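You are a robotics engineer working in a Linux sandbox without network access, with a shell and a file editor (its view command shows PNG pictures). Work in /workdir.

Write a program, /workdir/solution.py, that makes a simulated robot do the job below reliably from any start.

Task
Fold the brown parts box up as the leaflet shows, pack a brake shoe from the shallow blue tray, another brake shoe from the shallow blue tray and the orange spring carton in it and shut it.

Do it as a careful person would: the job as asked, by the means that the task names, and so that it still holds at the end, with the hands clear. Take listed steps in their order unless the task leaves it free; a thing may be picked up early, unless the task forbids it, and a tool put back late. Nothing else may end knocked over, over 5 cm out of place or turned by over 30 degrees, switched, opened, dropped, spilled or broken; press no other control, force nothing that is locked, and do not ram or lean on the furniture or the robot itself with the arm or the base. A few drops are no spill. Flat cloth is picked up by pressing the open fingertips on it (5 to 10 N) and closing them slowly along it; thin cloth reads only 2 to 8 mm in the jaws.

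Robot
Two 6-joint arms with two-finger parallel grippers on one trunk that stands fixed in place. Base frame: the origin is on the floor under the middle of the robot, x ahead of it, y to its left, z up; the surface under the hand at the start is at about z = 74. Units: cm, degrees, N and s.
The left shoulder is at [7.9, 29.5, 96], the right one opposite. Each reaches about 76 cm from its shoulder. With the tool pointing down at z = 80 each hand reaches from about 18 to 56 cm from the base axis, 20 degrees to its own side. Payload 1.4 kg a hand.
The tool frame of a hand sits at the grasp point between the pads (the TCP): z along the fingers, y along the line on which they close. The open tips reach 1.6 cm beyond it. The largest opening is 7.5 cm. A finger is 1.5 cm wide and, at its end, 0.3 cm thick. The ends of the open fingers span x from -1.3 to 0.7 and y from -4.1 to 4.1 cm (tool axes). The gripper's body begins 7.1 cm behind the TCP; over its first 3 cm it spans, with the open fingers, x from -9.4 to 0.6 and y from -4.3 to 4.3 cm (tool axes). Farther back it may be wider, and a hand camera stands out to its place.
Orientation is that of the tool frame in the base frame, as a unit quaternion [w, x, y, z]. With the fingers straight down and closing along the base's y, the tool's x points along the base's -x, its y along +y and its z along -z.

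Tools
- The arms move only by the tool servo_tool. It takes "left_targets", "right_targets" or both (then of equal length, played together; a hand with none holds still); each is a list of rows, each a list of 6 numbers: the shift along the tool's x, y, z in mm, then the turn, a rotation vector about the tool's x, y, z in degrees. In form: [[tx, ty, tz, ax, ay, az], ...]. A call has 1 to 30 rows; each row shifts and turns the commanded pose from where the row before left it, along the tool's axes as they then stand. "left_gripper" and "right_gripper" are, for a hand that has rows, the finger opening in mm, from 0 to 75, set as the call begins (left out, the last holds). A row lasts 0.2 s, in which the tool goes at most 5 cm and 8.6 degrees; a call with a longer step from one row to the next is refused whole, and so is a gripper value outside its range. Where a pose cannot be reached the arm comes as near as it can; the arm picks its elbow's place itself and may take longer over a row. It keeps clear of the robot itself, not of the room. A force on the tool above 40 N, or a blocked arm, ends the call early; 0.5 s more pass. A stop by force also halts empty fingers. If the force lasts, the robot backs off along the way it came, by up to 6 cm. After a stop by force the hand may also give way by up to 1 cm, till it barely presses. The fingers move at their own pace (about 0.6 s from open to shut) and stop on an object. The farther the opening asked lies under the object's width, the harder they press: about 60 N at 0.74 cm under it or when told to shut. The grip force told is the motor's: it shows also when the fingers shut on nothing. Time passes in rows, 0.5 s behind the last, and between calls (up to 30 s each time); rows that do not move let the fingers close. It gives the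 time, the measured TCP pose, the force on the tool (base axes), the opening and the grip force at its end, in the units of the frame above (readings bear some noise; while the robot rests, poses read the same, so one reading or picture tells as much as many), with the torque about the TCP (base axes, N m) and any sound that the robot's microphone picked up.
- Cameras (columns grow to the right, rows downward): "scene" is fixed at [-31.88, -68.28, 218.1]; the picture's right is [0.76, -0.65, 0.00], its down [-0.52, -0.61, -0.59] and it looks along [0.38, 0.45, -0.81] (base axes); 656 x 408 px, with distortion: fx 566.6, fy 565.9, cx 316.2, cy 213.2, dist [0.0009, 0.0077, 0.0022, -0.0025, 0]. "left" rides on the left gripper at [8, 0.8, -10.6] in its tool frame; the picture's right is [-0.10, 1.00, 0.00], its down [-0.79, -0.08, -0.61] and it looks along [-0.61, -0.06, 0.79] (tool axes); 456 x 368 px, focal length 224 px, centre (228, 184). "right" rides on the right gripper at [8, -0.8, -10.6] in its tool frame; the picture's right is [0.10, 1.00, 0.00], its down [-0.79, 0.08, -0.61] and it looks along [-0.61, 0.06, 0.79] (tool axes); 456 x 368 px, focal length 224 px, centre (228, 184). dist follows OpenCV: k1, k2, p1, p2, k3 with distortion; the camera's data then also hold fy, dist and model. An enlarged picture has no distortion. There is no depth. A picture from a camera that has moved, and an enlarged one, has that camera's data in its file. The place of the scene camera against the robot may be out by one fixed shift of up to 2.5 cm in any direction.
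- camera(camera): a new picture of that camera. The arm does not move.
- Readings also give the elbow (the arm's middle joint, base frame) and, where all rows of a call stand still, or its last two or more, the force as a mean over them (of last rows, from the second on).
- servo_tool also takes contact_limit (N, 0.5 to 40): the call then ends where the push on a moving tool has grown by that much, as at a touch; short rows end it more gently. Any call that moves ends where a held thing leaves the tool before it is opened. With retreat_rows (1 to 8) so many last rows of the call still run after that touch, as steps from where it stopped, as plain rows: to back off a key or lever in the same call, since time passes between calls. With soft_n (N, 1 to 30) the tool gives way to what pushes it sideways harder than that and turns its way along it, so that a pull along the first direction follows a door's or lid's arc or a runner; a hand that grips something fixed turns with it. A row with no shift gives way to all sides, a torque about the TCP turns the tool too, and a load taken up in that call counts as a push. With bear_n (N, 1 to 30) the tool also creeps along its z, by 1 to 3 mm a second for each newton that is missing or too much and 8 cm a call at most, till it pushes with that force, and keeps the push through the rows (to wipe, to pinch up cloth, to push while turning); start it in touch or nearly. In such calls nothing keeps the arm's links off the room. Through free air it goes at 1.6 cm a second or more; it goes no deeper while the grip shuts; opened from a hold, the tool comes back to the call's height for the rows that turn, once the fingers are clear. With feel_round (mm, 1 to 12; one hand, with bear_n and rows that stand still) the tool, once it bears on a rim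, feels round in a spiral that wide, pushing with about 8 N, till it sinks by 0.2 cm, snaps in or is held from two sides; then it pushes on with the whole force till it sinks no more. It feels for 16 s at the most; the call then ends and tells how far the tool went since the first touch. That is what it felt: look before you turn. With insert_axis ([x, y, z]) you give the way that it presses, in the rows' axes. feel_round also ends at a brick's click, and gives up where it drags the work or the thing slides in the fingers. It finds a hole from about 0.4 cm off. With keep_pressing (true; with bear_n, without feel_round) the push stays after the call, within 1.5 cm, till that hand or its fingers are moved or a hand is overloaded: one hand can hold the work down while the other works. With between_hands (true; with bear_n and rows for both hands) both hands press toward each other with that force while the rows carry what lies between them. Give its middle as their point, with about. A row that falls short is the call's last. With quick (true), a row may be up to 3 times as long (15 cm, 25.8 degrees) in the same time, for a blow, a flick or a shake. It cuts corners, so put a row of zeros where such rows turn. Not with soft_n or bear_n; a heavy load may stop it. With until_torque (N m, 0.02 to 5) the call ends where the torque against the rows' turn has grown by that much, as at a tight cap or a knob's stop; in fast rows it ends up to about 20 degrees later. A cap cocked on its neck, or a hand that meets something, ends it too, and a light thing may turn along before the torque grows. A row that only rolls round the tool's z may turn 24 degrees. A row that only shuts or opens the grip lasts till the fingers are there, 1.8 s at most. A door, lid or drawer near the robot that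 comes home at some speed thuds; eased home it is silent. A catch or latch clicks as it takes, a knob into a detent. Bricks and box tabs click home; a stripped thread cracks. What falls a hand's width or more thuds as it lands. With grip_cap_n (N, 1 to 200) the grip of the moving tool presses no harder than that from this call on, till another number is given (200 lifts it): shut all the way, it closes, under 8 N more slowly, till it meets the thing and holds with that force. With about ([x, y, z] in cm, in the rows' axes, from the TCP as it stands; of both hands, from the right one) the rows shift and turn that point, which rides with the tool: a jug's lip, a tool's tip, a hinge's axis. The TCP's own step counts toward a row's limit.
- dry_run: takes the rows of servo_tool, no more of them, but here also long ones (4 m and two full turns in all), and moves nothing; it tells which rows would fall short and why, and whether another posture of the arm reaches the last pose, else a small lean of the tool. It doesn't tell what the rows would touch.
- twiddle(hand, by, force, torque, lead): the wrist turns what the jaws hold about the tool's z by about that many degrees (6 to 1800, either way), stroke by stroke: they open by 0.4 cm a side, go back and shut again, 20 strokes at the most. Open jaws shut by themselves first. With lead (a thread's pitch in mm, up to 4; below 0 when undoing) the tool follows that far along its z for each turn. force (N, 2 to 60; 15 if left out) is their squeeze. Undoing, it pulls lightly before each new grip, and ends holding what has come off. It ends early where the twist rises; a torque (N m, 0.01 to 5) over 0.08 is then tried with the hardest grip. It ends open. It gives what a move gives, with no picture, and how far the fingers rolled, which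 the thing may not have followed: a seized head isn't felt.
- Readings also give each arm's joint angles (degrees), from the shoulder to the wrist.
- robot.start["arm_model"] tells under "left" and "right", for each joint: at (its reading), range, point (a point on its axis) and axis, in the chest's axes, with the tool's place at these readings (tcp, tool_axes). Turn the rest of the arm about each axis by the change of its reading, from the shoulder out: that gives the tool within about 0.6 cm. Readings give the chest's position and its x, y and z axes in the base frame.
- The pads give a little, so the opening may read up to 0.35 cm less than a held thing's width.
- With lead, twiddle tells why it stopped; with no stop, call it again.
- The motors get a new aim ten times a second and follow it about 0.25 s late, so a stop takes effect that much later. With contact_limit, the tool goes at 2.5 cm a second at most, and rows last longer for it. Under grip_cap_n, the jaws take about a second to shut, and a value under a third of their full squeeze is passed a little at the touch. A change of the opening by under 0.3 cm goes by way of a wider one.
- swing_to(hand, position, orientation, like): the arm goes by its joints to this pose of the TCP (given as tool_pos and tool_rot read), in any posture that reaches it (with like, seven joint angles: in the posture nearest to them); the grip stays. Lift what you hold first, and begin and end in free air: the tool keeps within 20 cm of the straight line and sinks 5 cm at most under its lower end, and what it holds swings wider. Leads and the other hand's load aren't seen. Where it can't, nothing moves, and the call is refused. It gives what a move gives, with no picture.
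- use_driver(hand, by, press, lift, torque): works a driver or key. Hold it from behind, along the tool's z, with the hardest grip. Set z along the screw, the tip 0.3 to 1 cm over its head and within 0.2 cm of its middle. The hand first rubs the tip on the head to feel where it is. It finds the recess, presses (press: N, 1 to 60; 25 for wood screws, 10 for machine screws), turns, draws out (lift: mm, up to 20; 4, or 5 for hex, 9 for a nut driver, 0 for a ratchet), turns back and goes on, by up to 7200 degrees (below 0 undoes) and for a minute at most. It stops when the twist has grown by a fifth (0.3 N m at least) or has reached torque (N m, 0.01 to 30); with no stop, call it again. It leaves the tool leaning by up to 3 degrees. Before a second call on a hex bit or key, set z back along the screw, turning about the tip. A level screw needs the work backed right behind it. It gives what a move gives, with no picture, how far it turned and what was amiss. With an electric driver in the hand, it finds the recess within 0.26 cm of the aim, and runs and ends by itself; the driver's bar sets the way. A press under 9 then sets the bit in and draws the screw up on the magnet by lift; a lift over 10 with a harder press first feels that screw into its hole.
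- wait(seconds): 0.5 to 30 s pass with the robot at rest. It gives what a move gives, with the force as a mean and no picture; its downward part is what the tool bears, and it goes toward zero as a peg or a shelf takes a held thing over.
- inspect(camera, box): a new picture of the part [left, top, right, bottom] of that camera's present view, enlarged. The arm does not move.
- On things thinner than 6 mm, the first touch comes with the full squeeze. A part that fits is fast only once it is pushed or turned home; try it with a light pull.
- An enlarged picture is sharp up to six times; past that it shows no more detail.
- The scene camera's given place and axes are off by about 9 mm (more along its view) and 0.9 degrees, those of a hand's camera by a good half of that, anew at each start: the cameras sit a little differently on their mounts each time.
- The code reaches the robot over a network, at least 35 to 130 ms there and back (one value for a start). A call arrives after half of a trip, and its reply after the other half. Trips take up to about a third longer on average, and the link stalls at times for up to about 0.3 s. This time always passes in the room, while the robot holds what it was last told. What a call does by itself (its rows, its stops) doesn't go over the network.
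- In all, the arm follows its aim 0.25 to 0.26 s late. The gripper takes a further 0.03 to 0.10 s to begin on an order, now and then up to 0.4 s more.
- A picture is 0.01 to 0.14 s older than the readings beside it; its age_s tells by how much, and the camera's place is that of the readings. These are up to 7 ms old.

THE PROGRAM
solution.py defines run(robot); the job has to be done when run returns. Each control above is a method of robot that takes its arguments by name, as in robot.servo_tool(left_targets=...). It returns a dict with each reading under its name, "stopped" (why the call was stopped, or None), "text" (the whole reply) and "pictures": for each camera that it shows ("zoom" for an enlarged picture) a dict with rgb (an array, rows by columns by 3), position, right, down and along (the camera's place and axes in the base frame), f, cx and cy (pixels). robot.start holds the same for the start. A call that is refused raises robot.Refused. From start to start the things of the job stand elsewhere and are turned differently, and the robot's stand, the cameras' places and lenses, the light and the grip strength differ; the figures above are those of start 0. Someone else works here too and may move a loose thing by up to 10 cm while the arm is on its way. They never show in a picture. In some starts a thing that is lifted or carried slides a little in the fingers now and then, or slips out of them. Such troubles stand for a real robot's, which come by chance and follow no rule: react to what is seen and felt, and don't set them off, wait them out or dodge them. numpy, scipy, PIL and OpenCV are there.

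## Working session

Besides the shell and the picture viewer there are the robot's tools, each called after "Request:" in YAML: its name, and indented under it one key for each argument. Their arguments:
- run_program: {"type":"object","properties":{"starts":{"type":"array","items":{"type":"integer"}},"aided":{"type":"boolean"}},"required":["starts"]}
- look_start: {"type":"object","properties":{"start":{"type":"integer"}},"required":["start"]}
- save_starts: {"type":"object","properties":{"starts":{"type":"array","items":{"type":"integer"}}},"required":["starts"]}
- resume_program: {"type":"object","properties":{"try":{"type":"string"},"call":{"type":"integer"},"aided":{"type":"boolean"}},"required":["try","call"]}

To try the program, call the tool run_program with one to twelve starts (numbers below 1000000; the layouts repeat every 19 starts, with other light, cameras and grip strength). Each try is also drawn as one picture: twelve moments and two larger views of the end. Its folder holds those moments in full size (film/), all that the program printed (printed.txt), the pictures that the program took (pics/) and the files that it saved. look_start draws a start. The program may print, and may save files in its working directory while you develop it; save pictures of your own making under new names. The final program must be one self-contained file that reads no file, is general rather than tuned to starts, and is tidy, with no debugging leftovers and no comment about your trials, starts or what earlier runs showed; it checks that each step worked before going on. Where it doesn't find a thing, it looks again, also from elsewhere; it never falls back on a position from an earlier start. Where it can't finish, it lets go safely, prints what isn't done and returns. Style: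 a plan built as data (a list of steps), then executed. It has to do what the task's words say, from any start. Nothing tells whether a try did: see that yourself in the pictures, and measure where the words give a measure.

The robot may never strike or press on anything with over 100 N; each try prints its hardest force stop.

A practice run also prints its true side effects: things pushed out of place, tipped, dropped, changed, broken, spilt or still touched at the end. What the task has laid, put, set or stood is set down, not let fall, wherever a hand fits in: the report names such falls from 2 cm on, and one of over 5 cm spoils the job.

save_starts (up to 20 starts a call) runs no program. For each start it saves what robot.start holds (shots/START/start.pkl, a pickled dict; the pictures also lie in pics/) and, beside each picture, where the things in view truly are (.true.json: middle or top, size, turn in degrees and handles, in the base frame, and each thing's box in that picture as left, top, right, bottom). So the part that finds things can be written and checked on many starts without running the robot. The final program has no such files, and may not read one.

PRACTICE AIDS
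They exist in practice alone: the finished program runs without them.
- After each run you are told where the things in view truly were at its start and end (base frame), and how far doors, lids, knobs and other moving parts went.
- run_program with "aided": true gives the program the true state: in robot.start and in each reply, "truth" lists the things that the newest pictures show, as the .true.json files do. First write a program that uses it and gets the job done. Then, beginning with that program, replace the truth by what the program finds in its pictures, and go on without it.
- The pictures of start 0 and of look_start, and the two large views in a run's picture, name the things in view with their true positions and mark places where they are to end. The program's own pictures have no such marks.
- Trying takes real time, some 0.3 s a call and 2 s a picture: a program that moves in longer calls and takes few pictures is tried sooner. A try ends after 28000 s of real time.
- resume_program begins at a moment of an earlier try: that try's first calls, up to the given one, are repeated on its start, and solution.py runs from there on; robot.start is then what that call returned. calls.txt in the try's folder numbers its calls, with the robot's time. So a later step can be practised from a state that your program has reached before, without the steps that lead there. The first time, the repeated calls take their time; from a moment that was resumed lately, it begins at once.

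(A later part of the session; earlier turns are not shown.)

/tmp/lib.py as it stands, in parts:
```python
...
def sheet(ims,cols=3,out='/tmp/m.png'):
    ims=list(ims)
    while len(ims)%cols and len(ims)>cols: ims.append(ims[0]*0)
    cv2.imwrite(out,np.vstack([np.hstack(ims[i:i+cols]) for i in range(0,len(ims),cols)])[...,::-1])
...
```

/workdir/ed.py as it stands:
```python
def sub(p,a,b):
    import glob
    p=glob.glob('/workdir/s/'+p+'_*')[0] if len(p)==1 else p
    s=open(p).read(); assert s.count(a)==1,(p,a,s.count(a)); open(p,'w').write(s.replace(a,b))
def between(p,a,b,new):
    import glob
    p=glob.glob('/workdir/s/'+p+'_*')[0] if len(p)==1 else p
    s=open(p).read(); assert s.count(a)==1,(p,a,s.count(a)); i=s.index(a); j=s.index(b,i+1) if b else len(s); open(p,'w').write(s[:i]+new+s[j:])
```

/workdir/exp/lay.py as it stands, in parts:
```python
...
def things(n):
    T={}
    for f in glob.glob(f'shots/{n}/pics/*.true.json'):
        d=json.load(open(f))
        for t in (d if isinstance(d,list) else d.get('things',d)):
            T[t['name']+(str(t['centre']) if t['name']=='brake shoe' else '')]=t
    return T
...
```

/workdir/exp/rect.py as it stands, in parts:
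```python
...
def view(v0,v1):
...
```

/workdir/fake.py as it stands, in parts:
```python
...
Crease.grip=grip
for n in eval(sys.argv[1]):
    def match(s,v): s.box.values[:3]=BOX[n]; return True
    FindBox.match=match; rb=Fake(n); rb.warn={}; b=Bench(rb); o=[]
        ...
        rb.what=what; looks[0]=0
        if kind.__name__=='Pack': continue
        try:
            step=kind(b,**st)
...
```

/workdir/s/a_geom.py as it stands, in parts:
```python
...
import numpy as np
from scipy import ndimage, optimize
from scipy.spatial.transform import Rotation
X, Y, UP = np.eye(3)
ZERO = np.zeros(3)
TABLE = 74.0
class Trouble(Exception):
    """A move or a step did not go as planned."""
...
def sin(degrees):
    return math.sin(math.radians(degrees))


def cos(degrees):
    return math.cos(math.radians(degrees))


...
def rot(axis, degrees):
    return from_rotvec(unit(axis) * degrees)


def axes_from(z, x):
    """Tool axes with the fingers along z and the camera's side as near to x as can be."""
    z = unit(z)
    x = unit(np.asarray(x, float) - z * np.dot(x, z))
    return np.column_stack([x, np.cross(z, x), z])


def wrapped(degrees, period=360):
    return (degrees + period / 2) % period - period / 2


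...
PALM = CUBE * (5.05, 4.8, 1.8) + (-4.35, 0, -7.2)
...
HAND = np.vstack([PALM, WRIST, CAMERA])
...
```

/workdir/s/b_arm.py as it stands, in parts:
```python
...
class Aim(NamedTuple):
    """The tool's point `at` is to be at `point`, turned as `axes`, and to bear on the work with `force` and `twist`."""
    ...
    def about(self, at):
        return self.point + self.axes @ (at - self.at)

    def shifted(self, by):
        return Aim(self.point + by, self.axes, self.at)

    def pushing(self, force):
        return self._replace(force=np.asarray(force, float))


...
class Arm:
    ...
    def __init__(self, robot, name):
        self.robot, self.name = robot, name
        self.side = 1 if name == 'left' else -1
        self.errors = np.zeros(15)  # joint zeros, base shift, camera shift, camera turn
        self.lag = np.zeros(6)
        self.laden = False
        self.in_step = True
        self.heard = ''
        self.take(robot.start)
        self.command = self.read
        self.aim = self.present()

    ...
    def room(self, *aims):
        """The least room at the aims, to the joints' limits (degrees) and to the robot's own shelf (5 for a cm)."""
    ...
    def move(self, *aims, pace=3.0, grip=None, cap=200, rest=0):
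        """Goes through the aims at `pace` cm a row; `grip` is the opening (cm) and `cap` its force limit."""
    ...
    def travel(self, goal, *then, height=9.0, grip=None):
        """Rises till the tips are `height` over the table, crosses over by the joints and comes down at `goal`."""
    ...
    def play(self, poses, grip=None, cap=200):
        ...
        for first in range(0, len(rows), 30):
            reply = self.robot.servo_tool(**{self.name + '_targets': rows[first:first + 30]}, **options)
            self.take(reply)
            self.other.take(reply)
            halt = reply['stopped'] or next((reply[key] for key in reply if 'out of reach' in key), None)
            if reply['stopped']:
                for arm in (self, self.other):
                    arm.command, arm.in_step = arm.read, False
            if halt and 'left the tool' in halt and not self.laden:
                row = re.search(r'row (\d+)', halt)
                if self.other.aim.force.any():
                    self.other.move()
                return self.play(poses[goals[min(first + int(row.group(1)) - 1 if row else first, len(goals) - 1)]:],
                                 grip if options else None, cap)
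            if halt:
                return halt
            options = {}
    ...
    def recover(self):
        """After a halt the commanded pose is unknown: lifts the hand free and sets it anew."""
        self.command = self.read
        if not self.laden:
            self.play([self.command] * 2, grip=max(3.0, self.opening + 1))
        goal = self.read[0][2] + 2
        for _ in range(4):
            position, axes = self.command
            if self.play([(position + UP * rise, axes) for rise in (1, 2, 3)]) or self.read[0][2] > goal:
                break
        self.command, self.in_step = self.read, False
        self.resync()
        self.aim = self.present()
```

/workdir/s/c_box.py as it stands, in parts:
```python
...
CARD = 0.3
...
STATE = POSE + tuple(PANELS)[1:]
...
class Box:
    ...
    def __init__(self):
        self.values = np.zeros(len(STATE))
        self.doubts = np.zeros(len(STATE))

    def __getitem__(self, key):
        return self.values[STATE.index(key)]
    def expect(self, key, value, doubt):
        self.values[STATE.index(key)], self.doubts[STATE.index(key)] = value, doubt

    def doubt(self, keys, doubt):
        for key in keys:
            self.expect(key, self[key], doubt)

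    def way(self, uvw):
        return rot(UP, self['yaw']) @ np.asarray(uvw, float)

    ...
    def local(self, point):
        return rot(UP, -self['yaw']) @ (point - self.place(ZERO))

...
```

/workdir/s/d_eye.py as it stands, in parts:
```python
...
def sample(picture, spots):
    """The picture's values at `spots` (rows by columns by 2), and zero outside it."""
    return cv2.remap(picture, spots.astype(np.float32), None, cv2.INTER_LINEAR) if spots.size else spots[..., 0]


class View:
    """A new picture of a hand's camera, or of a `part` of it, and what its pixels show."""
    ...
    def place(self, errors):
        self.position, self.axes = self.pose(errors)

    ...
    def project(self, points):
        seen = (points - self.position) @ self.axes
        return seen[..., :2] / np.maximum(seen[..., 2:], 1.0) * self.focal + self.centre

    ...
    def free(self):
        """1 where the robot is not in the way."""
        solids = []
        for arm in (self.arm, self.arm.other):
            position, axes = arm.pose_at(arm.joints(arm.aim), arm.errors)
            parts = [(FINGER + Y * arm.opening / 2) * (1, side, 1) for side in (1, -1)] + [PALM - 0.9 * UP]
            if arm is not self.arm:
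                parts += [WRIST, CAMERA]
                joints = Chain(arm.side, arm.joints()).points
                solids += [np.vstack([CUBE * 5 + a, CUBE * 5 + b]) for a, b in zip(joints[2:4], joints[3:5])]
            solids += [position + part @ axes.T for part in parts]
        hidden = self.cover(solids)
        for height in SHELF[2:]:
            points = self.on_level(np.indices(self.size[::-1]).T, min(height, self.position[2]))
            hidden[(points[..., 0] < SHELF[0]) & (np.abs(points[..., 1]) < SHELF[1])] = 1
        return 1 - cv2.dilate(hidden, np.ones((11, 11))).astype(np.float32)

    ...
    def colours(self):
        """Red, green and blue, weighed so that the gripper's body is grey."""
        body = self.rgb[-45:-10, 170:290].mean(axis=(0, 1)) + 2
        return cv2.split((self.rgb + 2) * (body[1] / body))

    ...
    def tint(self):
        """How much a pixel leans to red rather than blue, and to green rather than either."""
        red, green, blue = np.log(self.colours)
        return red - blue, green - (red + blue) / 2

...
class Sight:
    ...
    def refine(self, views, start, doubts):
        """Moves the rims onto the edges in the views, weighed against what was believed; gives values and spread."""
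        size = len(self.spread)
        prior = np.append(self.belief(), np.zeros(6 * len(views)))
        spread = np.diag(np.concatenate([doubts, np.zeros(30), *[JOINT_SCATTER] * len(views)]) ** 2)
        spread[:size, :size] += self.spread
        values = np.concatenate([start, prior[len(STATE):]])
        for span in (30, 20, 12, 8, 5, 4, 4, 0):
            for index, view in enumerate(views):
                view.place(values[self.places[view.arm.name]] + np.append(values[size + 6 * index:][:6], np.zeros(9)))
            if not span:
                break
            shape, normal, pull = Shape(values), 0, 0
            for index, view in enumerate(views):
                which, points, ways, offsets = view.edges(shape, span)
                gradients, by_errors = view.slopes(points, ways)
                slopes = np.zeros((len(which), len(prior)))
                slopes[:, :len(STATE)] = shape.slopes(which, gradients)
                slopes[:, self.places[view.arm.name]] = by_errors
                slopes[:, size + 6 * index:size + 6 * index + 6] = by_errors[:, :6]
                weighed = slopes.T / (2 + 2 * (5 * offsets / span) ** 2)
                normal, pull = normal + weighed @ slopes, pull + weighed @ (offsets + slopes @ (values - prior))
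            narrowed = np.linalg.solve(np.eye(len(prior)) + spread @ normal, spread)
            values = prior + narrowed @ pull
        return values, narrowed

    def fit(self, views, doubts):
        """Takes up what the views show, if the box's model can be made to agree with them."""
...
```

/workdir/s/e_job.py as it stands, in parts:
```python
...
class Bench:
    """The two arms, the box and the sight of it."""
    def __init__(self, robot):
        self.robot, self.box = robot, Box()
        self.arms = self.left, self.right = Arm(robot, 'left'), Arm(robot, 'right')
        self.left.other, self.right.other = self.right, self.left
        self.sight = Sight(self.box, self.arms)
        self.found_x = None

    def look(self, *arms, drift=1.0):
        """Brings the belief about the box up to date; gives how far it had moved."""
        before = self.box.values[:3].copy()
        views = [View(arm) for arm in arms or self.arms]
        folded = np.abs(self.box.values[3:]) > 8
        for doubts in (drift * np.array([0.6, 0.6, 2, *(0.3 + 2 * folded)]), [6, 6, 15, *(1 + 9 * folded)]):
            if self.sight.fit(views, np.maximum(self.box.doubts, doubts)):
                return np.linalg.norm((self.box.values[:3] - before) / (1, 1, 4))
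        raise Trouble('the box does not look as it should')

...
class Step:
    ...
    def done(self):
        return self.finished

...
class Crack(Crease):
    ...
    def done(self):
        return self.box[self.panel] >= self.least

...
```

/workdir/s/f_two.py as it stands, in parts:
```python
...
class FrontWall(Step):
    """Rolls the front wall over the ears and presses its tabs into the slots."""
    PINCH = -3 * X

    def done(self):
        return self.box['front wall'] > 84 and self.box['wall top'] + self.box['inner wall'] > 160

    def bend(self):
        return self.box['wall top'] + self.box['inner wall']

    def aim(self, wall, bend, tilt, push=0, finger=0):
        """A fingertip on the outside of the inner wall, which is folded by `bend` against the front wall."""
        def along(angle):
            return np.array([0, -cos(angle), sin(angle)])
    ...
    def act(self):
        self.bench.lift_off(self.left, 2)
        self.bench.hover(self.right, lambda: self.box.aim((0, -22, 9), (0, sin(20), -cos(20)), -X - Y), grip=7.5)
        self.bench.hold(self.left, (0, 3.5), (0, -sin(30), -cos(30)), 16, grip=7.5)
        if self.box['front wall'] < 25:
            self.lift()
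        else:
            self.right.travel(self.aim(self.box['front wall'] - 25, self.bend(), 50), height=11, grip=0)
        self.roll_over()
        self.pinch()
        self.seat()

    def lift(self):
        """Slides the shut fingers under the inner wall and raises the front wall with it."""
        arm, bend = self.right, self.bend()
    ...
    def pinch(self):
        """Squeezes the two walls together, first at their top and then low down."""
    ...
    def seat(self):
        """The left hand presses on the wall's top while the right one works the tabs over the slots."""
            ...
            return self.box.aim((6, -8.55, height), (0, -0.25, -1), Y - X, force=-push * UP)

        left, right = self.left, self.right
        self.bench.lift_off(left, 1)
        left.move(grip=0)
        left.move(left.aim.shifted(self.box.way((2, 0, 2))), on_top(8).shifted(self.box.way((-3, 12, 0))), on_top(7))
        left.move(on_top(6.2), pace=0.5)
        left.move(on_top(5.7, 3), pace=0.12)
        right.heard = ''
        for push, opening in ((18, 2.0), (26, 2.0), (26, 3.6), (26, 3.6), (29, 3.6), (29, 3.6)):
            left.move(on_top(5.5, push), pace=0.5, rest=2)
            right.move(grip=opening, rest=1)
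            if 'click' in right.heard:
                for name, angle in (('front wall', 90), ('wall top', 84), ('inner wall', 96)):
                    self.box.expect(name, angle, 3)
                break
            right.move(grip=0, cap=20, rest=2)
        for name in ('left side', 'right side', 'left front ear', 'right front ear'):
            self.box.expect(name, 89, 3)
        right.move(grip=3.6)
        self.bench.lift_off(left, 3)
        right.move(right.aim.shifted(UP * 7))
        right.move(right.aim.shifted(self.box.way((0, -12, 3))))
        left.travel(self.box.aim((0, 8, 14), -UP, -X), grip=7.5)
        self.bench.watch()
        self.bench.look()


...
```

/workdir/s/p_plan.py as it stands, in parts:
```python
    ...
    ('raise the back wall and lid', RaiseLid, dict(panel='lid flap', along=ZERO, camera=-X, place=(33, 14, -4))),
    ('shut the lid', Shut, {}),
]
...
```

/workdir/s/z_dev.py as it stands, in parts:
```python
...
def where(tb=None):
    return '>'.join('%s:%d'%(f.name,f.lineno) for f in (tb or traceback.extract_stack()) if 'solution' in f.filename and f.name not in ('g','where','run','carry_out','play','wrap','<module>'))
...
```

View /tmp/m.png

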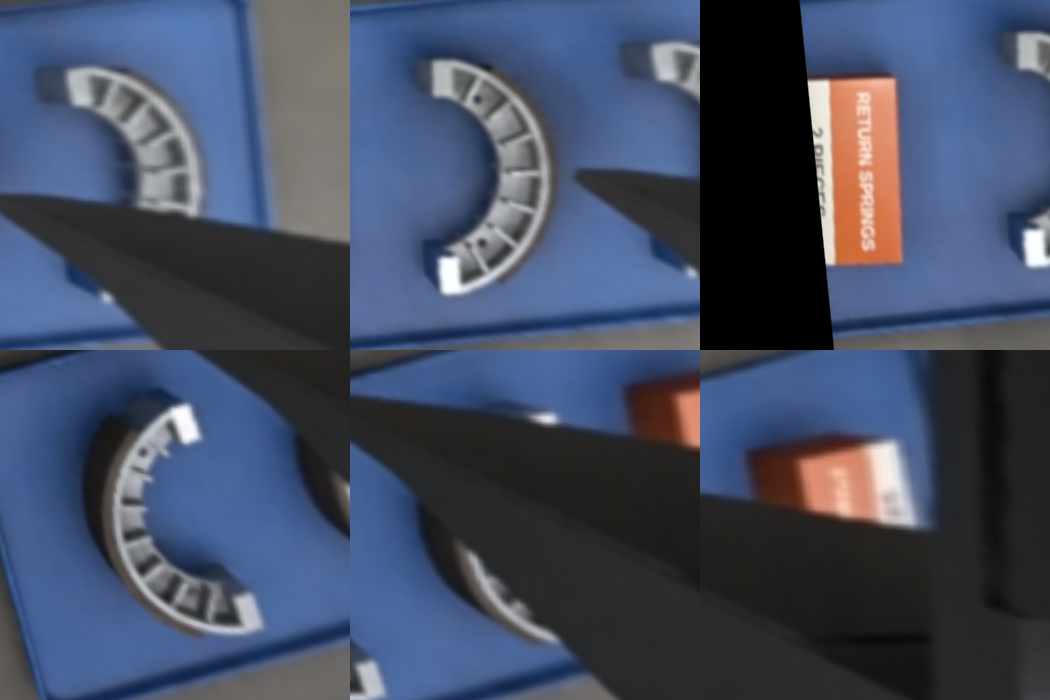

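```bash
cd /workdir; cat > s/g_pack.py <<'E'


# ---------------------------------------------------------------- packing

class Part:
    """A kind of thing to pack. Its pose is x, y and yaw of where it is gripped; the jaws close along its own y."""
    CELL, FLOOR, HEIGHT = 0.2, 0.4, 2.0

    def __init__(self):
        points = np.argwhere(self.drawn(self.outline))[:, ::-1] - 45
        points = points[~(points % 2).any(axis=1)] * self.CELL
        self.body = np.vstack([self.outline, points])
        self.jaws = np.array([(x, side * (self.width / 2 + 0.5)) for x in (-1.3, 0, 1.3) for side in (1, -1)])

    @staticmethod
    def placed(points, pose):
        return points @ rot(UP, pose[2])[:2, :2].T + pose[:2]

    def drawn(self, outline):
        return cv2.fillPoly(np.zeros((91, 91), np.float32), [np.int32((outline / self.CELL + 45) * 16)], 1, shift=4)

    def stencil(self, yaw, foot):
        """Weights for the part and against its surroundings, where its foot shows shifted by `foot` against its top."""
        layers = [self.drawn(self.placed(self.outline, (*foot * share, yaw))) for share in np.linspace(0, 1, 5)]
        whole = np.max(layers, axis=0)
        inside, around = whole if self.marked_sides else layers[0], cv2.dilate(whole, np.ones((9, 9))) - whole
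        return inside / inside.sum() - around / around.sum()

    def locate(self, view, middle, radius, taken):
        """The pose of the best match within `radius` of `middle` and off the points `taken`, or None."""
        pose, yaws = np.array([*middle[:2], 0.0]), np.arange(0, 360, 12)
        for _ in range(3):
            steps = np.arange(-radius - 9, radius + 9.1, self.CELL)
            grid = np.stack(np.meshgrid(pose[0] + steps, pose[1] + steps, TABLE + self.FLOOR + self.HEIGHT), -1)[:, :, 0]
            marks = self.marks(*[sample(picture, view.project(grid))
                                 for picture in (view.tint[0], np.log(np.min(view.colours, axis=0)), view.free)])
            for point in taken:
                cv2.circle(marks, np.int32((point - grid[0, 0, :2]) / self.CELL).tolist(), 2, 0, -1)
            foot = (view.position[:2] - pose[:2]) * self.HEIGHT / (view.position[2] - TABLE)
            fits = [cv2.minMaxLoc(cv2.matchTemplate(marks, self.stencil(yaw, foot), cv2.TM_CCORR))[1::2] + (yaw,) for yaw in yaws]
            likeness, (column, row), yaw = max(fits)
            pose = np.array([*grid[row + 45, column + 45, :2], yaw])
            radius, yaws = 2, yaw + np.arange(-12, 13, 2)
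        self.likeness = likeness
        return pose if likeness > self.least else None


class Shoe(Part):
    """A half ring of light metal, gripped across the middle of its arc."""
    name, width, squeeze, gap, least, marked_sides = 'brake shoe', 1.9, 40, 0.8, 0.5, False
    outline = np.array([(4.7 * cos(angle), 4.8 * sin(angle) - 4.0) for angle in range(0, 181, 6)]
                       + [(3.1 * cos(angle), 3.1 * sin(angle) - 4.0) for angle in range(180, -1, -6)])

    @staticmethod
    def marks(warm, light, free):
        around = cv2.morphologyEx(np.where(free > 0.99, light, 9), cv2.MORPH_OPEN, np.ones((13, 13)))
        return np.float32(np.clip((light - around - 0.1) / 0.25, 0, 1) * np.clip((0.45 - np.abs(warm)) / 0.15, 0, 1) * free)


class Carton(Part):
    """An orange block with a white band."""
    name, width, squeeze, gap, least, marked_sides = 'spring carton', 4.0, 20, 1.5, 0.6, True
    outline = np.array([(3.75, 2), (-3.75, 2), (-3.75, -2), (3.75, -2)])

    @staticmethod
    def marks(warm, light, free):
        orange = np.float32(np.clip((warm - 0.8) / 0.2, 0, 1) * free)
        near = cv2.blur(orange, (17, 17))
        white = (light > cv2.blur(orange * light, (17, 17)) / (near + 1e-3) + 0.7) & (near > 0.04)
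        return np.float32(np.maximum(orange, white * free))


class Pack(Step):
    """The right hand finds a part, picks it up and sets it down in a free place in the box."""
    LOOKOUTS = [(30, -17), (41, -17), (30, -3), (41, -5), (32, -31)]
    ROOM = np.array([(-8.3, -6.3), (8.3, 7.5)])  # the floor that the lid's wings and flap leave free

    def act(self):
        pose = None
        for _ in range(8):
            guess = self.find() if pose is None else pose
            self.right.travel(self.plan(guess)[0].shifted(6 * UP), grip=7.5)
            pose = self.part.locate(View(self.right), guess, 3, self.taken())
            if pose is None or np.linalg.norm((pose - guess)[:2]) > 1.5:
                continue
            pick, pitch, slot = self.plan(pose)
            if self.pick_up(pick, pose) and self.bring(pick, pitch, slot) and self.check(pitch, slot):
                self.finished = True
                return
            pose = None

    def packed(self):
        return np.vstack([np.zeros((0, 2)), *self.bench.packed])

    def taken(self):
        return self.part.placed(self.packed(), self.box.values)

    def find(self):
        places = [Aim(np.array([x, y, TABLE + 19]), axes_from(-UP - 0.2 * X, -X)) for x, y in self.LOOKOUTS]
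        for aim in places + [self.box.aim((0, -7, 15), 0.3 * Y - UP, -Y)]:
            self.right.travel(aim, grip=7.5)
            pose = self.part.locate(View(self.right), aim.point - 4 * aim.axes[:, 0], 22, self.taken())
            if pose is not None:
                return pose
        raise Trouble(f'no {self.part.name} is to be seen')

    def aim(self, pose, height, pitch, sway=0):
        """The jaws astride a part, with the hand leaning by `pitch` along it and by `sway` across it."""
        axes = rot(UP, pose[2]) @ rot(X, sway) @ axes_from((-sin(pitch), 0, -cos(pitch)), X)
        lowest = 0.75 * sin(pitch) + (self.part.width / 2 + 0.5) * abs(sin(sway))
        return Aim(np.array([*pose[:2], TABLE + height + lowest]) + axes[:, 2] * (0.6, 0.6, 0), axes)

    def over(self, slot, height, pitch):
        return self.aim((*self.box.place((*slot[:2], 0))[:2], slot[2] + self.box['yaw']), height, pitch)

    def free_slot(self, yaw):
        """The place in the box that keeps a gap to what is packed and leaves the most room for the rest."""
        part, packed = self.part, self.packed()

        def merit(slot):
            body = part.placed(part.body, slot)
            if np.any(body < self.ROOM[0]) or np.any(body > self.ROOM[1]) or abs(slot[0]) + part.width / 2 > 7.2:
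                return -np.inf
            if not packed.size:
                return abs(body[:, 0].mean()) - 0.1 * slot[1]
            gap = tree.query(np.vstack([body, part.placed(part.jaws, slot)]))[0].min()
            return 10 * min(gap, part.gap) + np.sign(packed[0, 0]) * slot[0] - 0.1 * slot[1]

        tree = spatial.KDTree(packed)
        return max(itertools.product(np.arange(-6.2, 6.3, 0.2), np.arange(-2.5, 3.6, 0.5), [yaw]), key=merit)

    def plan(self, pose):
        """The grasp that leans least and reaches both the part and its slot; gives it, its pitch and the slot."""
        slots = {flip: (*self.free_slot(flip - 90)[:2], -90) for flip in (0, 180)}
        for sway, pitch, flip in itertools.product((0, 8, -8, 16, -16, 24, -24), range(0, 41, 4), slots):
            pick = self.aim(pose + (0, 0, flip), self.part.FLOOR + 0.3, pitch, sway)
            if self.right.room(pick, pick.shifted(6 * UP), *[self.over(slots[flip], up, pitch) for up in (0, 7.5)]) > 3:
                return pick, pitch, slots[flip]
        raise Trouble(f'the {self.part.name} lies out of reach')

    def holding(self):
        return abs(self.right.opening - self.part.width) < 0.9

    def pick_up(self, pick, pose):
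        arm, part = self.right, self.part
        arm.travel(pick.shifted(3 * UP), height=0, grip=part.width + 2.8)
        arm.move(pick.shifted(0.8 * UP), pace=1)
        arm.move(pick, pace=0.25, rest=1)
        arm.move(grip=0, cap=part.squeeze, rest=3)
        if not self.holding():
            arm.move(grip=part.width + 2.8)
            arm.move(pick.shifted(6 * UP))
            return False
        solid = [(*point, TABLE + up) for point in part.placed(part.outline, pose) for up in (0, part.FLOOR + part.HEIGHT)]
        arm.load = [(solid - pick.about(ZERO)) @ pick.axes]
        return True

    def set_down(self, aim):
        arm = self.right
        arm.move(aim.shifted(1.2 * UP), pace=1.2)
        arm.move(aim.shifted(-0.2 * UP).pushing(-2 * UP), pace=0.2, rest=1)
        arm.load = []
        arm.move(grip=arm.opening + 0.9, rest=1)
        arm.move(aim.shifted(0.5 * UP), aim.shifted(2.5 * UP), pace=0.6)
        arm.move(aim.shifted(7 * UP))

    def bring(self, pick, pitch, slot):
        """Carries the part low over the table, over the front wall and down into the box; False if it slips out."""
        arm = self.right
        try:
            if np.abs(self.box.local(pick.point)[:2]).max() > 18:
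                arm.travel(self.over((slot[0], -17, -90), 4, pitch), height=4)
            arm.travel(self.over((slot[0], -13, -90), 7.5, pitch), height=7.5)
            self.bench.look(arm)
            arm.move(self.over(slot, 7.5, pitch))
            self.set_down(self.over(slot, CARD + 0.3, pitch))
        except Trouble:
            if not self.holding():
                return False
            if arm.load:
                arm.travel(pick.shifted(2 * UP), height=7.5)
                self.set_down(pick)
            raise
        finally:
            arm.load = []
        return True

    def check(self, pitch, slot):
        """Whether the part is seen to lie where it is not in the lid's way."""
        self.right.move(self.over((slot[0], slot[1] - 4, -90), 9, pitch), grip=7.5, rest=1)
        self.bench.look(self.right)
        pose = self.part.locate(View(self.right), self.box.place((*slot[:2], 0)), 3, self.taken())
        if pose is None:
            return False
        body = self.part.placed(self.part.body, (*self.box.local(np.array([*pose[:2], TABLE]))[:2], pose[2] - self.box['yaw']))
        if np.any(body < self.ROOM[0] - 0.6) or np.any(body > self.ROOM[1] + 0.6):
            return False
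        self.bench.packed.append(body)
        return True
E
python3 - <<'E'
from ed import *
sub('a',"from scipy import ndimage, optimize","from scipy import spatial")
sub('b',"self.laden = False","self.load = []  # the solids that the hand carries, in the tool's frame")
sub('b',"and not self.laden:","and not self.load:")
sub('b',"        if not self.laden:","        if not self.load:")
sub('d',"+ [PALM - 0.9 * UP]","+ [PALM - 0.9 * UP] + arm.load")
sub('e',"        self.found_x = None\n","        self.found_x = None\n        self.packed = []  # the footprints of the parts in the box\n")
sub('e',"if self.sight.fit(views, np.maximum(self.box.doubts, doubts)):","if self.sight.fit(views, np.maximum(self.box.doubts, doubts) * self.box.loose):")
sub('c',"        self.doubts = np.zeros(len(STATE))\n","        self.doubts = np.zeros(len(STATE))\n        self.loose = np.ones(len(STATE))\n")
sub('c',"    def way(self, uvw):","""    def lock(self, angles):
        for key, angle in angles.items():
            self.values[STATE.index(key)], self.loose[STATE.index(key)] = angle, 0

    def way(self, uvw):""")
sub('d',"        spread[:size, :size] += self.spread\n","        loose = np.append(self.box.loose, np.ones(30))\n        spread[:size, :size] += self.spread * np.outer(loose, loose)\n")
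sub('f',"""        self.pinch()
        self.seat()
""","""        self.pinch()
        self.seat()
        if self.done():
            self.box.lock(self.LOCKED)
""")
sub('f',"    PINCH = -3 * X\n","""    PINCH = -3 * X
    LOCKED = {'front wall': 89.5, 'wall top': 84, 'inner wall': 96.5,
              'left side': 89.5, 'right side': 89.5, 'left front ear': 89.5, 'right front ear': 89.5}
""")
between('f',"                for name, angle in (('front wall', 90), ('wall top', 84)","                break","""                for name, angle in self.LOCKED.items():
                    self.box.expect(name, angle, 3)
""")
between('f',"        for name in ('left side', 'right side', 'left front ear', 'right front ear'):","        right.move(grip=3.6)","")
sub('f',"        right.heard = ''\n","        right.heard = ''\n        self.box.doubt(self.LOCKED, 15)\n")
sub('p',"    ('shut the lid'","""    ('pack a brake shoe', Pack, dict(part=Shoe())),
    ('pack another brake shoe', Pack, dict(part=Shoe())),
    ('pack the spring carton', Pack, dict(part=Carton())),
    ('shut the lid'""")
E
grep -n "ndimage\|optimize" s/*.py; cat > /tmp/t1.py <<'E'
exec(open('/tmp/lib.py').read())
S,C=Shoe(),Carton()
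for n in range(19):
    class R(Replay): start=pickle.load(open(f'/workdir/shots/{n}/start.pkl','rb'))
    b=Bench(R()); b.robot.r=R.start; v=View(b.right)
    T={}
    for f in glob.glob(f'shots/{n}/pics/*.true.json'):
        j=json.load(open(f))
        for t in (j if isinstance(j,list) else j['things']): T[(t['name'],*t.get('centre',[0]))]=t
    o=[]; t0=time.time()
    for P,k in ((S,2),(C,1)):
        tr=[np.array([*(np.array(t['centre'])+(P is S)*1.5*rot(UP,t['yaw'])[:,1])[:2],t['yaw']]) for t in T.values() if P.name in t['name']]
        taken=np.zeros((0,2))
        for i in range(k+1):
            p=P.locate(v,b.right.aim.point+(8,0,0),22,taken); o.append('%.2f'%P.likeness)
            if p is None: break
            e=min((p-t for t in tr),key=lambda e:np.hypot(*e[:2])); o.append('(%.1f %.1f %.0f)'%(*e[:2],wrapped(e[2],360 if P is S else 180))); taken=np.vstack([taken,P.placed(P.body,p)])
        o.append('|')
    print(n,*o,'%.1fs'%(time.time()-t0),[t['centre'][:2] for t in T.values() if 'carton' in t['name'] or 'tub' in t['name']])
E
python3 /tmp/t1.py
```

```text
0 0.92 (0.1 1.0 -3) 0.84 (0.4 1.3 -2) 0.32 | 0.20 | 0.3s [[23.2, -13.2]]
1 0.89 (0.3 -0.5 2) 0.46 | 0.00 | 0.2s [[24.4, -13.6]]
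2 0.93 (0.8 -1.3 -6) 0.49 | 0.07 | 0.2s [[24.6, -9.4]]
3 0.95 (1.5 -0.7 -2) 0.78 (2.0 -1.5 -9) 0.40 | 0.26 | 0.3s [[29.7, -22.3]]
4 0.89 (-0.1 -1.6 2) 0.85 (-0.0 -1.5 5) 0.17 | 0.24 | 0.3s [[46.1, -25.1]]
5 0.88 (0.8 0.5 -2) 0.81 (1.2 0.2 -5) 0.02 | 0.16 | 0.3s [[49.8, -20.9]]
6 0.94 (0.6 1.9 -3) 0.89 (0.5 2.8 4) 0.25 | 0.00 | 0.3s []
7 0.61 (-3.7 -56.5 38) 0.33 | 0.43 | 0.2s [[28.4, -18.9], [43.5, -54.0]]
8 0.82 (1.4 -0.0 3) 0.77 (2.2 -0.5 -4) 0.41 | 0.28 | 0.3s [[39.7, -22.7]]
9 0.35 | 0.44 | 0.2s [[26.3, -14.5], [43.5, -49.0]]
10 0.91 (0.3 0.6 -1) 0.71 (0.6 0.5 0) 0.19 | 0.00 | 0.3s [[28.2, -28.5]]
11 0.52 (-2.5 -30.6 -38) 0.46 | 0.31 | 0.2s [[37.7, -9.4]]
12 0.54 (1.8 -52.0 -171) 0.37 | 0.44 | 0.2s [[55.4, -16.1], [48.5, -54.0]]
13 0.84 (-0.0 -0.6 2) 0.43 | 0.30 | 0.3s [[28.5, -11.9]]
14 0.88 (-0.9 -0.8 -4) 0.79 (-1.3 -0.1 5) 0.35 | 0.00 | 0.3s [[24.0, -23.9]]
15 0.89 (0.7 1.1 0) 0.83 (0.5 1.3 1) 0.40 | 0.14 | 0.3s [[29.4, -5.4]]
16 0.85 (1.1 -0.1 1) 0.81 (1.9 -0.4 0) 0.40 | 0.46 | 0.3s [[32.0, -14.5]]
17 0.60 (-16.5 -15.7 142) 0.52 (-17.9 -48.9 -134) 0.42 | 0.40 | 0.3s [[29.5, -15.8], [48.5, -49.0]]
18 0.60 (-13.5 -15.5 -53) 0.60 (-15.1 -52.5 33) 0.58 (-8.9 -56.9 -23) | 0.27 | 0.3s [[64.3, -7.3], [53.5, -44.0]]
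```

```bash
cd /workdir; cat > /tmp/t2.py <<'E'
exec(open('/tmp/lib.py').read())
ims=[]
for n in (3,4,5,8,11,16,7,18,1):
    class R(Replay): start=pickle.load(open(f'/workdir/shots/{n}/start.pkl','rb'))
    b=Bench(R()); b.robot.r=R.start; v=View(b.right)
    r,g,bl=np.log(v.colours); m=(r-g>.4)&(g-bl>.12)&(v.free>0)&(r>3.5)
    print(n,m.sum(),np.percentile((r-g)[m],[10,50,90]) if m.any() else '',np.percentile((g-bl)[m],[10,50,90]) if m.any() else '', 'card',np.percentile((r-g)[v.card>.9],[50,99]) if (v.card>.9).any() else '')
    ims.append(cv2.resize(v.rgb.astype(np.uint8),None,fx=.85,fy=.85))
sheet(ims)
E
python3 /tmp/t2.py
```

```text
3 779 [0.45 0.74 0.95] [0.13 0.18 0.5 ] card [0.17 0.24]
4 878 [0.51 0.84 1.08] [0.12 0.15 0.31] card [0.18 0.25]
5 776 [0.72 0.9  1.13] [0.12 0.15 0.25] card [0.17 0.24]
8 642 [0.43 0.57 0.95] [0.13 0.29 0.53] card [0.17 0.24]
11 773 [0.46 0.56 0.92] [0.13 0.43 0.85] card [0.18 0.56]
16 893 [0.44 0.61 0.95] [0.13 0.36 0.85] card [0.14 0.62]
7 577 [0.73 0.87 1.13] [0.12 0.14 0.19] card [0.17 0.24]
18 430 [0.62 0.87 1.13] [0.12 0.15 0.25] card [0.21 0.25]
1 472 [0.42 0.86 1.09] [0.12 0.16 0.27] card [0.16 0.23]
```

View /tmp/m.png

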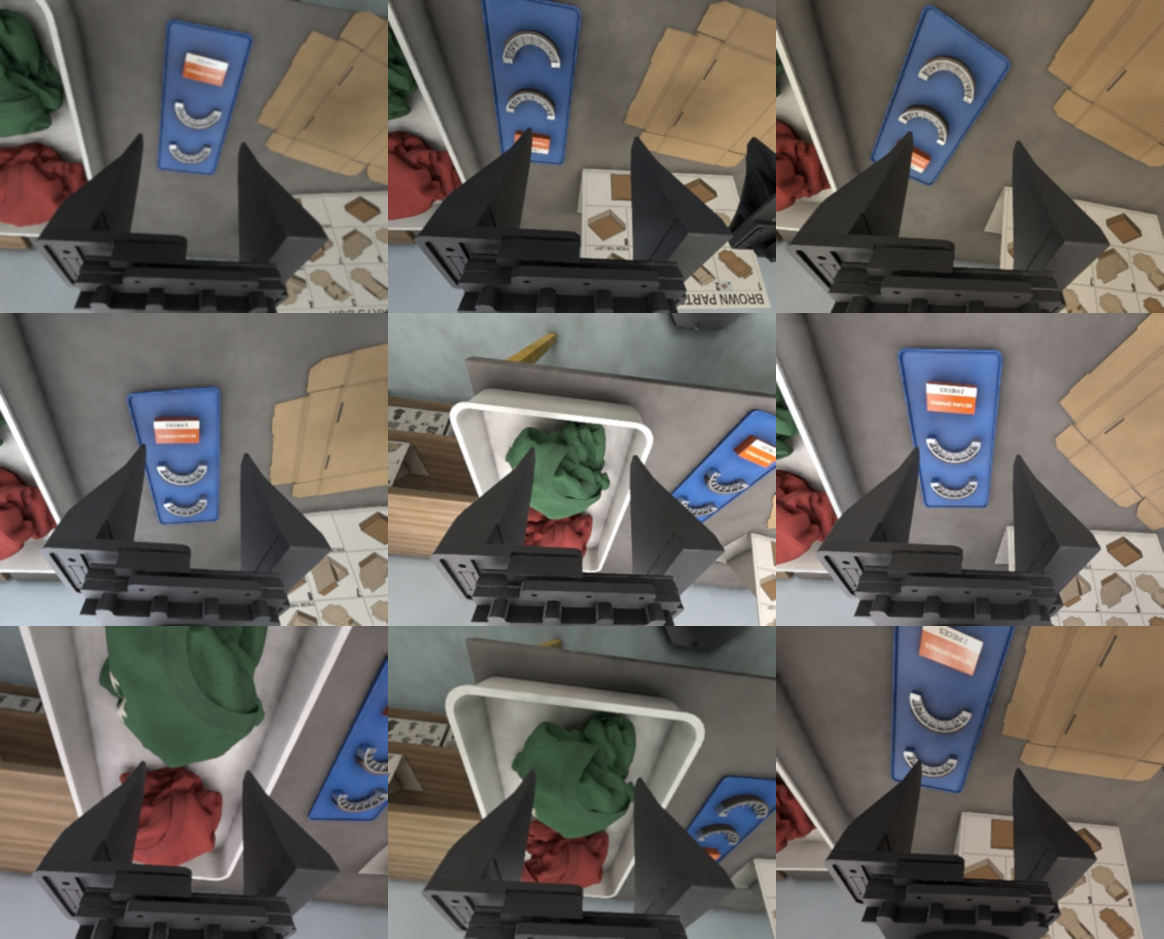

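```bash
cd /workdir; python3 - <<'E'
from ed import *
between('g',"    def stencil(self","class Shoe",'''    def likeness(self, marks, yaw, foot):
        """How well each third of the part stands out from what is around it, if its foot shows `foot` from its top."""
        layers = [self.drawn(self.placed(self.outline, (*foot * share, yaw))) for share in np.linspace(0, 1, 5)]
        whole = np.max(layers, axis=0)
        inside, around = whole if self.marked_sides else layers[0], cv2.dilate(whole, np.ones((9, 9))) - whole
        thirds = np.digitize((np.indices(whole.shape).T - 45) @ (cos(yaw), sin(yaw)) * self.CELL, (-2.2, 2.2))
        stencils = [inside * third / inside[third].sum() - around * third / around[third].sum()
                    for third in (thirds == index for index in range(3))]
        scores = [cv2.matchTemplate(marks, stencil, cv2.TM_CCORR) for stencil in stencils]
        return (np.mean(scores, axis=0) + np.min(scores, axis=0)) / 2

    def locate(self, view, middle, radius, taken):
        """The pose of the best match within `radius` of `middle` and off the points `taken`, or None."""
        pose, yaws = np.array([*middle[:2], 0.0]), np.arange(0, 360, 12)
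        for _ in range(3):
            steps = np.arange(-radius - 9, radius + 9.1, self.CELL)
            grid = np.stack(np.meshgrid(pose[0] + steps, pose[1] + steps, TABLE + self.FLOOR + self.HEIGHT), -1)[:, :, 0]
            *colours, free = [sample(picture, view.project(grid)) for picture in (*view.colours, view.free)]
            marks = np.float32(self.marks(np.maximum(colours, 1), free > 0.99))
            for point in taken:
                cv2.circle(marks, np.int32((point - grid[0, 0, :2]) / self.CELL).tolist(), 2, 0, -1)
            foot = (view.position[:2] - pose[:2]) * self.HEIGHT / (view.position[2] - TABLE)
            score, (column, row), yaw = max(cv2.minMaxLoc(self.likeness(marks, yaw, foot))[1::2] + (yaw,) for yaw in yaws)
            pose = np.array([*grid[row + 45, column + 45, :2], yaw])
            radius, yaws = 2, yaw + np.arange(-12, 13, 2)
        return pose if score > 0.55 else None


''')
between('g',"    def marks(warm, light, free):\n        around","class Carton",'''    def marks(colours, free):
        light, tint = np.log(colours.min(axis=0)), np.abs(np.log(colours[0] / colours[2]))
        around = cv2.morphologyEx(np.where(free, light, 9), cv2.MORPH_OPEN, np.ones((13, 13)))
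        return np.clip((light - around - 0.1) / 0.25, 0, 1) * np.clip((0.45 - tint) / 0.15, 0, 1) * free


''')
between('g',"    def marks(warm, light, free):\n        orange","class Pack",'''    def marks(colours, free):
        red, green, blue = colours
        hue = (green - blue) / np.maximum(red - blue, 1)
        orange = np.clip((0.19 - np.abs(hue - 0.29)) / 0.05, 0, 1) * np.clip((0.88 - blue / red) / 0.06, 0, 1) * free
        brightest = cv2.dilate(cv2.erode(orange * red, np.ones((3, 3))), np.ones((21, 21)))
        return np.maximum(orange, (colours.min(axis=0) > 0.72 * brightest) & (brightest > 90) & free)


''')
sub('g',"gap, least, marked_sides = 'brake shoe', 1.9, 40, 0.8, 0.5, False","gap, marked_sides = 'brake shoe', 1.9, 40, 0.8, False")
sub('g',"gap, least, marked_sides = 'spring carton', 4.0, 20, 1.5, 0.6, True","gap, marked_sides = 'spring carton', 4.0, 20, 1.5, True")
E
cat >> lib.py <<'E'
_l=Part.likeness; SC=[]
def _lk(s,*a): r=_l(s,*a); SC.append(r.max()); return r
Part.likeness=_lk
def score(): return max(SC[-13:])
E
cp lib.py /tmp/lib.py; sed -i 's/P.likeness/score()/; s/,\[t\[.centre.\]\[:2\] for t in T.values.*$/)/' /tmp/t1.py; python3 /tmp/t1.py
```

```text
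0 0.91 (0.3 1.2 -1) 0.83 (0.4 1.3 -2) 0.16 | 0.65 (0.7 1.5 -1) 0.01 | 1.0s
1 0.88 (0.3 -0.5 2) 0.33 | 0.73 (0.3 -0.9 4) 0.00 | 0.8s
2 0.91 (1.0 -1.1 -2) 0.39 | 0.60 (1.6 -0.7 4) 0.00 | 0.7s
3 0.94 (1.5 -0.7 -2) 0.71 (1.8 -1.5 -9) 0.32 | 0.74 (1.5 -0.4 -6) 0.03 | 1.1s
4 0.88 (-0.1 -1.6 2) 0.85 (-0.0 -1.5 5) 0.09 | 0.16 | 0.9s
5 0.88 (0.8 0.5 -2) 0.81 (1.2 0.2 -5) 0.02 | 0.06 | 0.9s
6 0.94 (0.6 1.9 -3) 0.87 (0.5 2.6 2) 0.12 | 0.00 | 0.9s
7 0.58 (-3.3 -57.1 30) 0.32 | 0.08 | 0.6s
8 0.80 (1.4 -0.0 3) 0.75 (2.2 -0.5 -4) 0.31 | 0.78 (1.1 -0.3 -1) 0.01 | 1.0s
9 0.34 | 0.09 | 0.4s
10 0.91 (0.3 0.2 -5) 0.65 (0.4 1.7 18) 0.18 | 0.81 (0.1 0.7 3) 0.00 | 1.0s
11 0.46 | 0.04 | 0.4s
12 0.51 | 0.09 | 0.4s
13 0.84 (-0.0 -0.6 2) 0.27 | 0.79 (0.1 -0.8 2) 0.00 | 0.9s
14 0.87 (-0.9 -0.4 2) 0.80 (-1.1 -0.5 -1) 0.29 | 0.49 | 0.9s
15 0.88 (0.7 1.1 0) 0.82 (0.1 1.1 -5) 0.37 | 0.65 (1.1 1.2 0) 0.00 | 1.1s
16 0.84 (1.3 -0.1 3) 0.81 (1.9 -0.4 0) 0.32 | 0.73 (1.5 -0.3 -1) 0.02 | 1.0s
17 0.52 | 0.08 | 0.4s
18 0.55 | 0.08 | 0.4s
```

```bash
cd /workdir; cat > /tmp/t2.py <<'E'
exec(open('/tmp/lib.py').read())
ims=[]; C=Carton(); m0=Carton.marks; K=[]
def mk(c,f): r=m0(c,f); K.append((c,r)); return r
Carton.marks=staticmethod(mk)
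for n in (0,1,2,3,14,15,16,8):
    class R(Replay): start=pickle.load(open(f'/workdir/shots/{n}/start.pkl','rb'))
    b=Bench(R()); b.robot.r=R.start; v=View(b.right); C.locate(v,b.right.aim.point+(8,0,0),22,np.zeros((0,2)))
    c,r=K[-1]; ims.append(cv2.resize(np.hstack([np.clip(c.transpose(1,2,0),0,255)[20:-20,20:-20],np.dstack([r*255]*3)[20:-20,20:-20]]).astype(np.uint8),None,fx=2,fy=2))
sheet(ims,4)
E
python3 /tmp/t2.py
```

```text
(no output)
```

View /tmp/m.png

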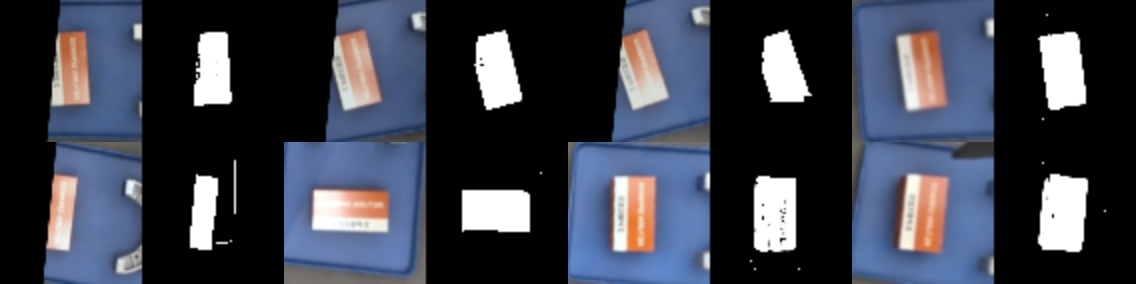

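```bash
cd /workdir; python3 - <<'E'
from ed import *
sub('g',"gap, marked_sides = 'brake shoe', 1.9, 40, 0.8, False","gap, least, marked_sides = 'brake shoe', 1.9, 40, 0.8, 0.6, False")
sub('g',"gap, marked_sides = 'spring carton', 4.0, 20, 1.5, True","gap, least, marked_sides = 'spring carton', 4.0, 20, 1.5, 0.45, True")
sub('g',"score > 0.55","score > self.least")
sub('g',"(0.88 - blue / red) / 0.06","(0.92 - blue / red) / 0.06")
sub('fake.py',"        if kind.__name__=='Pack': continue\n","")
sub('fake.py',"for n in eval(sys.argv[1]):\n",'''def items(n):
    T={}
    for f in glob.glob(f'shots/{n}/pics/*.true.json'):
        j=json.load(open(f))
        for t in (j if isinstance(j,list) else j['things']): T[(t['name'],*t.get('centre',[0]))]=t
    S=sorted((t for t in T.values() if 'shoe' in t['name']),key=lambda t:t['yaw'])
    return [np.array([*(np.array(t['centre'])+1.5*rot(UP,t['yaw'])[:,1])[:2],t['yaw']]) for t in S]+[np.array([*(2*np.array(S[0]['centre'])-S[1]['centre'])[:2],S[0]['yaw']])]
Pack.holding=lambda s:True; p0=Pack.bring
def bring(s,pick,pitch,slot):
    H=pick.about(ZERO)+HAND@pick.axes.T; o.append('%s p%d x%s u%.1f v%.1f y%.0f;'%(pick.point[:2].round(),pitch,(pick.axes[:2,0]*9).round(),*slot[:2],H[H[:,2]<85,1].min(initial=0))+'SWAY%.0f'%(57*pick.axes[2,1])*int(abs(pick.axes[2,1])>.01)); s.flip=pick.axes[:2,0]@(cos(I[len(b.packed)][2]),sin(I[len(b.packed)][2]))<0; return p0(s,pick,pitch,slot)
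Pack.bring=bring; c0=Pack.check
def check(s,pitch,slot):
    I[len(b.packed)]=np.array([*b.box.place((*slot[:2],0))[:2],slot[2]+b.box['yaw']+180*s.flip]); return c0(s,pitch,slot)
Pack.check=check; Part.locate=lambda *a:I[len(b.packed)]
for n in eval(sys.argv[1]):
    I=items(n)
''')
E
python3 fake.py "range(19)" | sed 's/\.\]/]/g; s/\. / /g; s/  */ /g' | cut -c1-330
```

```text
0 405 10 8 [ 34 -13] p4 x[-0 -9] u-4.2 v-1.0 y-25; [ 44 -13] p8 x[ 1 -9] u0.4 v-1.0 y-25; [ 23 -13] p24 x[-0 -8] u4.8 v2.5 y-29; {('guard', 'left', 'fold up the left wing', 'roll:226'): 16.0, ('guard', 'right', 'shut the lid', 'press:298'): 15.9}
1 406 11 8 [ 35 -16] p4 x[-2 -9] u-4.2 v-1.0 y-28; [ 44 -18] p8 x[-1 -9] u0.4 v-1.0 y-30; [ 24 -13] p24 x[-2 -8] u4.8 v2.5 y-30; {('guard', 'left', 'fold up the left wing', 'roll:226'): 16.0, ('guard', 'right', 'shut the lid', 'press:298'): 15.9}
2 399 10 9 [ 35 -12] p4 x[-2 -9] u-4.2 v-1.0 y-23; [ 45 -13] p8 x[-1 -9] u0.4 v-1.0 y-26; [25 -9] p24 x[-2 -8] u4.8 v2.5 y-25; {('guard', 'left', 'fold up the left wing', 'roll:226'): 16.0, ('guard', 'right', 'shut the lid', 'press:298'): 15.9}
3 405 10 8 [ 41 -23] p4 x[-1 -9] u-4.2 v-1.0 y-34; [ 50 -23] p8 x[ 0 -9] u0.4 v-1.0 y-35; [ 30 -22] p24 x[-1 -8] u4.8 v2.5 y-38; {('guard', 'left', 'fold up the left wing', 'roll:226'): 16.0, ('guard', 'right', 'shut the lid', 'press:298'): 15.9}
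4 408 10 8 [ 35 -24] p4 x[1 9] u-4.2 v-1.0 y-33; [ 26 -23] p8 x[0 9] u0.4 v-1.0 y-32; [ 46 -25] p24 x[1 8] u4.8 v2.5 y-23; {('guard', 'left', 'fold up the left wing', 'roll:226'): 16.0, ('guard', 'right', 'shut the lid', 'press:298'): 15.9}
5 406 11 8 [ 40 -16] p12 x[-4 -8] u4.2 v-1.5 y-29; [ 31 -13] p8 x[-3 -8] u-0.4 v-1.5 y-25; [ 50 -21] p16 x[-4 -8] u-4.6 v3.5 y-34; {('guard', 'left', 'fold up the left wing', 'roll:226'): 16.0, ('guard', 'right', 'shut the lid', 'press:298'): 15.9}
6 406 11 8 [ 33 -23] p4 x[-1 -9] u-4.2 v-1.0 y-35; [ 43 -23] p8 x[ 0 -9] u0.4 v-1.0 y-35; [ 22 -22] p24 x[-1 -8] u4.8 v2.5 y-39;SWAY8 {('guard', 'left', 'fold up the left wing', 'roll:226'): 16.0, ('guard', 'right', 'shut the lid', 'press:298'): 15.9}
7 406 11 8 [ 39 -17] p4 x[ 1 -9] u-4.2 v-1.0 y-29; [ 49 -16] p8 x[ 2 -9] u0.4 v-1.0 y-28; [ 28 -19] p24 x[ 1 -8] u4.8 v2.5 y-35; {('guard', 'left', 'fold up the left wing', 'roll:226'): 16.0, ('guard', 'right', 'shut the lid', 'press:298'): 15.9}
8 405 10 8 [ 51 -21] p4 x[ 1 -9] u-4.2 v-1.0 y-33; [ 60 -19] p8 x[ 2 -9] u0.4 v-1.0 y-32;SWAY-8 [ 40 -23] p24 x[ 1 -8] u4.8 v2.5 y-39; {('guard', 'left', 'fold up the left wing', 'roll:226'): 16.0, ('guard', 'right', 'shut the lid', 'press:298'): 15.9}
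9 406 11 8 [ 37 -13] p4 x[ 0 -9] u-4.2 v-1.0 y-25; [ 47 -12] p8 x[ 1 -9] u0.4 v-1.0 y-24; [ 26 -14] p24 x[ 0 -8] u4.8 v2.5 y-30; {('guard', 'left', 'fold up the left wing', 'roll:226'): 16.0, ('guard', 'right', 'shut the lid', 'press:298'): 15.9}
10 405 11 8 [ 39 -29] p4 x[-1 -9] u-4.2 v-1.0 y-41; [ 49 -29] p8 x[ 0 -9] u0.4 v-1.0 y-41; [ 28 -28] p24 x[-1 -8] u4.8 v2.5 y-45; {('guard', 'left', 'fold up the left wing', 'roll:226'): 16.0, ('guard', 'right', 'shut the lid', 'press:298'): 15.9}
11 399 10 9 [ 48 -12] p12 x[-2 -8] u-4.2 v-1.0 y-25; [ 58 -13] p24 x[-1 -8] u0.4 v-1.0 y-30; [38 -9] p32 x[-2 -7] u4.8 v2.5 y-26; {('guard', 'left', 'fold up the left wing', 'roll:226'): 16.0}
12 408 11 8 [ 45 -19] p4 x[-2 9] u-4.2 v-1.0 y-29; [ 36 -22] p8 x[-3 8] u0.4 v-1.0 y-31; [ 55 -16] p24 x[ 2 -8] u4.8 v2.5 y-32; {('guard', 'left', 'fold up the left wing', 'roll:226'): 16.0, ('guard', 'right', 'shut the lid', 'press:298'): 15.9}
13 406 11 8 [ 39 -14] p4 x[-2 -9] u-4.2 v-1.0 y-25; [ 49 -15] p8 x[-1 -9] u0.4 v-1.0 y-27; [ 28 -12] p24 x[-2 -8] u4.8 v2.5 y-28; {('guard', 'left', 'fold up the left wing', 'roll:226'): 16.0, ('guard', 'right', 'shut the lid', 'press:298'): 15.9}
14 405 10 8 [ 35 -22] p4 x[ 1 -9] u-4.2 v-1.0 y-34; [ 44 -20] p8 x[ 2 -9] u0.4 v-1.0 y-32; [ 24 -24] p24 x[ 1 -8] u4.8 v2.5 y-40; {('guard', 'left', 'fold up the left wing', 'roll:226'): 16.0, ('guard', 'right', 'shut the lid', 'press:298'): 15.9}
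15 367 10 8 [ 30 -16] p4 x[-9 -0] u-4.2 v-1.0 y-21; [ 32 -26] p8 x[-9 -1] u0.4 v-1.0 y-31; ('pack the spring carton', 'the spring carton lies out of reach', ['act:86']) {('guard', 'left', 'fold up the left wing', 'roll:226'): 16.0}
16 405 10 8 [ 43 -14] p4 x[ 0 -9] u-4.2 v-1.0 y-25; [ 52 -13] p8 x[ 1 -9] u0.4 v-1.0 y-25; [ 32 -14] p24 x[ 0 -8] u4.8 v2.5 y-30; {('guard', 'left', 'fold up the left wing', 'roll:226'): 16.0, ('guard', 'right', 'shut the lid', 'press:298'): 15.9}
17 406 10 9 [ 40 -16] p4 x[-1 -9] u-4.2 v-1.0 y-27; [ 50 -15] p8 x[ 0 -9] u0.4 v-1.0 y-28; [ 29 -16] p24 x[-1 -8] u4.8 v2.5 y-32; {('guard', 'left', 'fold up the left wing', 'roll:226'): 16.0, ('guard', 'right', 'shut the lid', 'press:298'): 15.9}
18 402 10 9 [53 -8] p4 x[0 9] u-4.2 v-1.0 y-16; [44 -8] p8 x[-1 9] u0.4 v-1.0 y-17; [65 -7] p40 x[ 1 -7] u4.8 v2.5 y-25;SWAY-16 {('guard', 'left', 'fold up the left wing', 'roll:226'): 16.0, ('guard', 'right', 'shut the lid', 'press:298'): 15.9}
```

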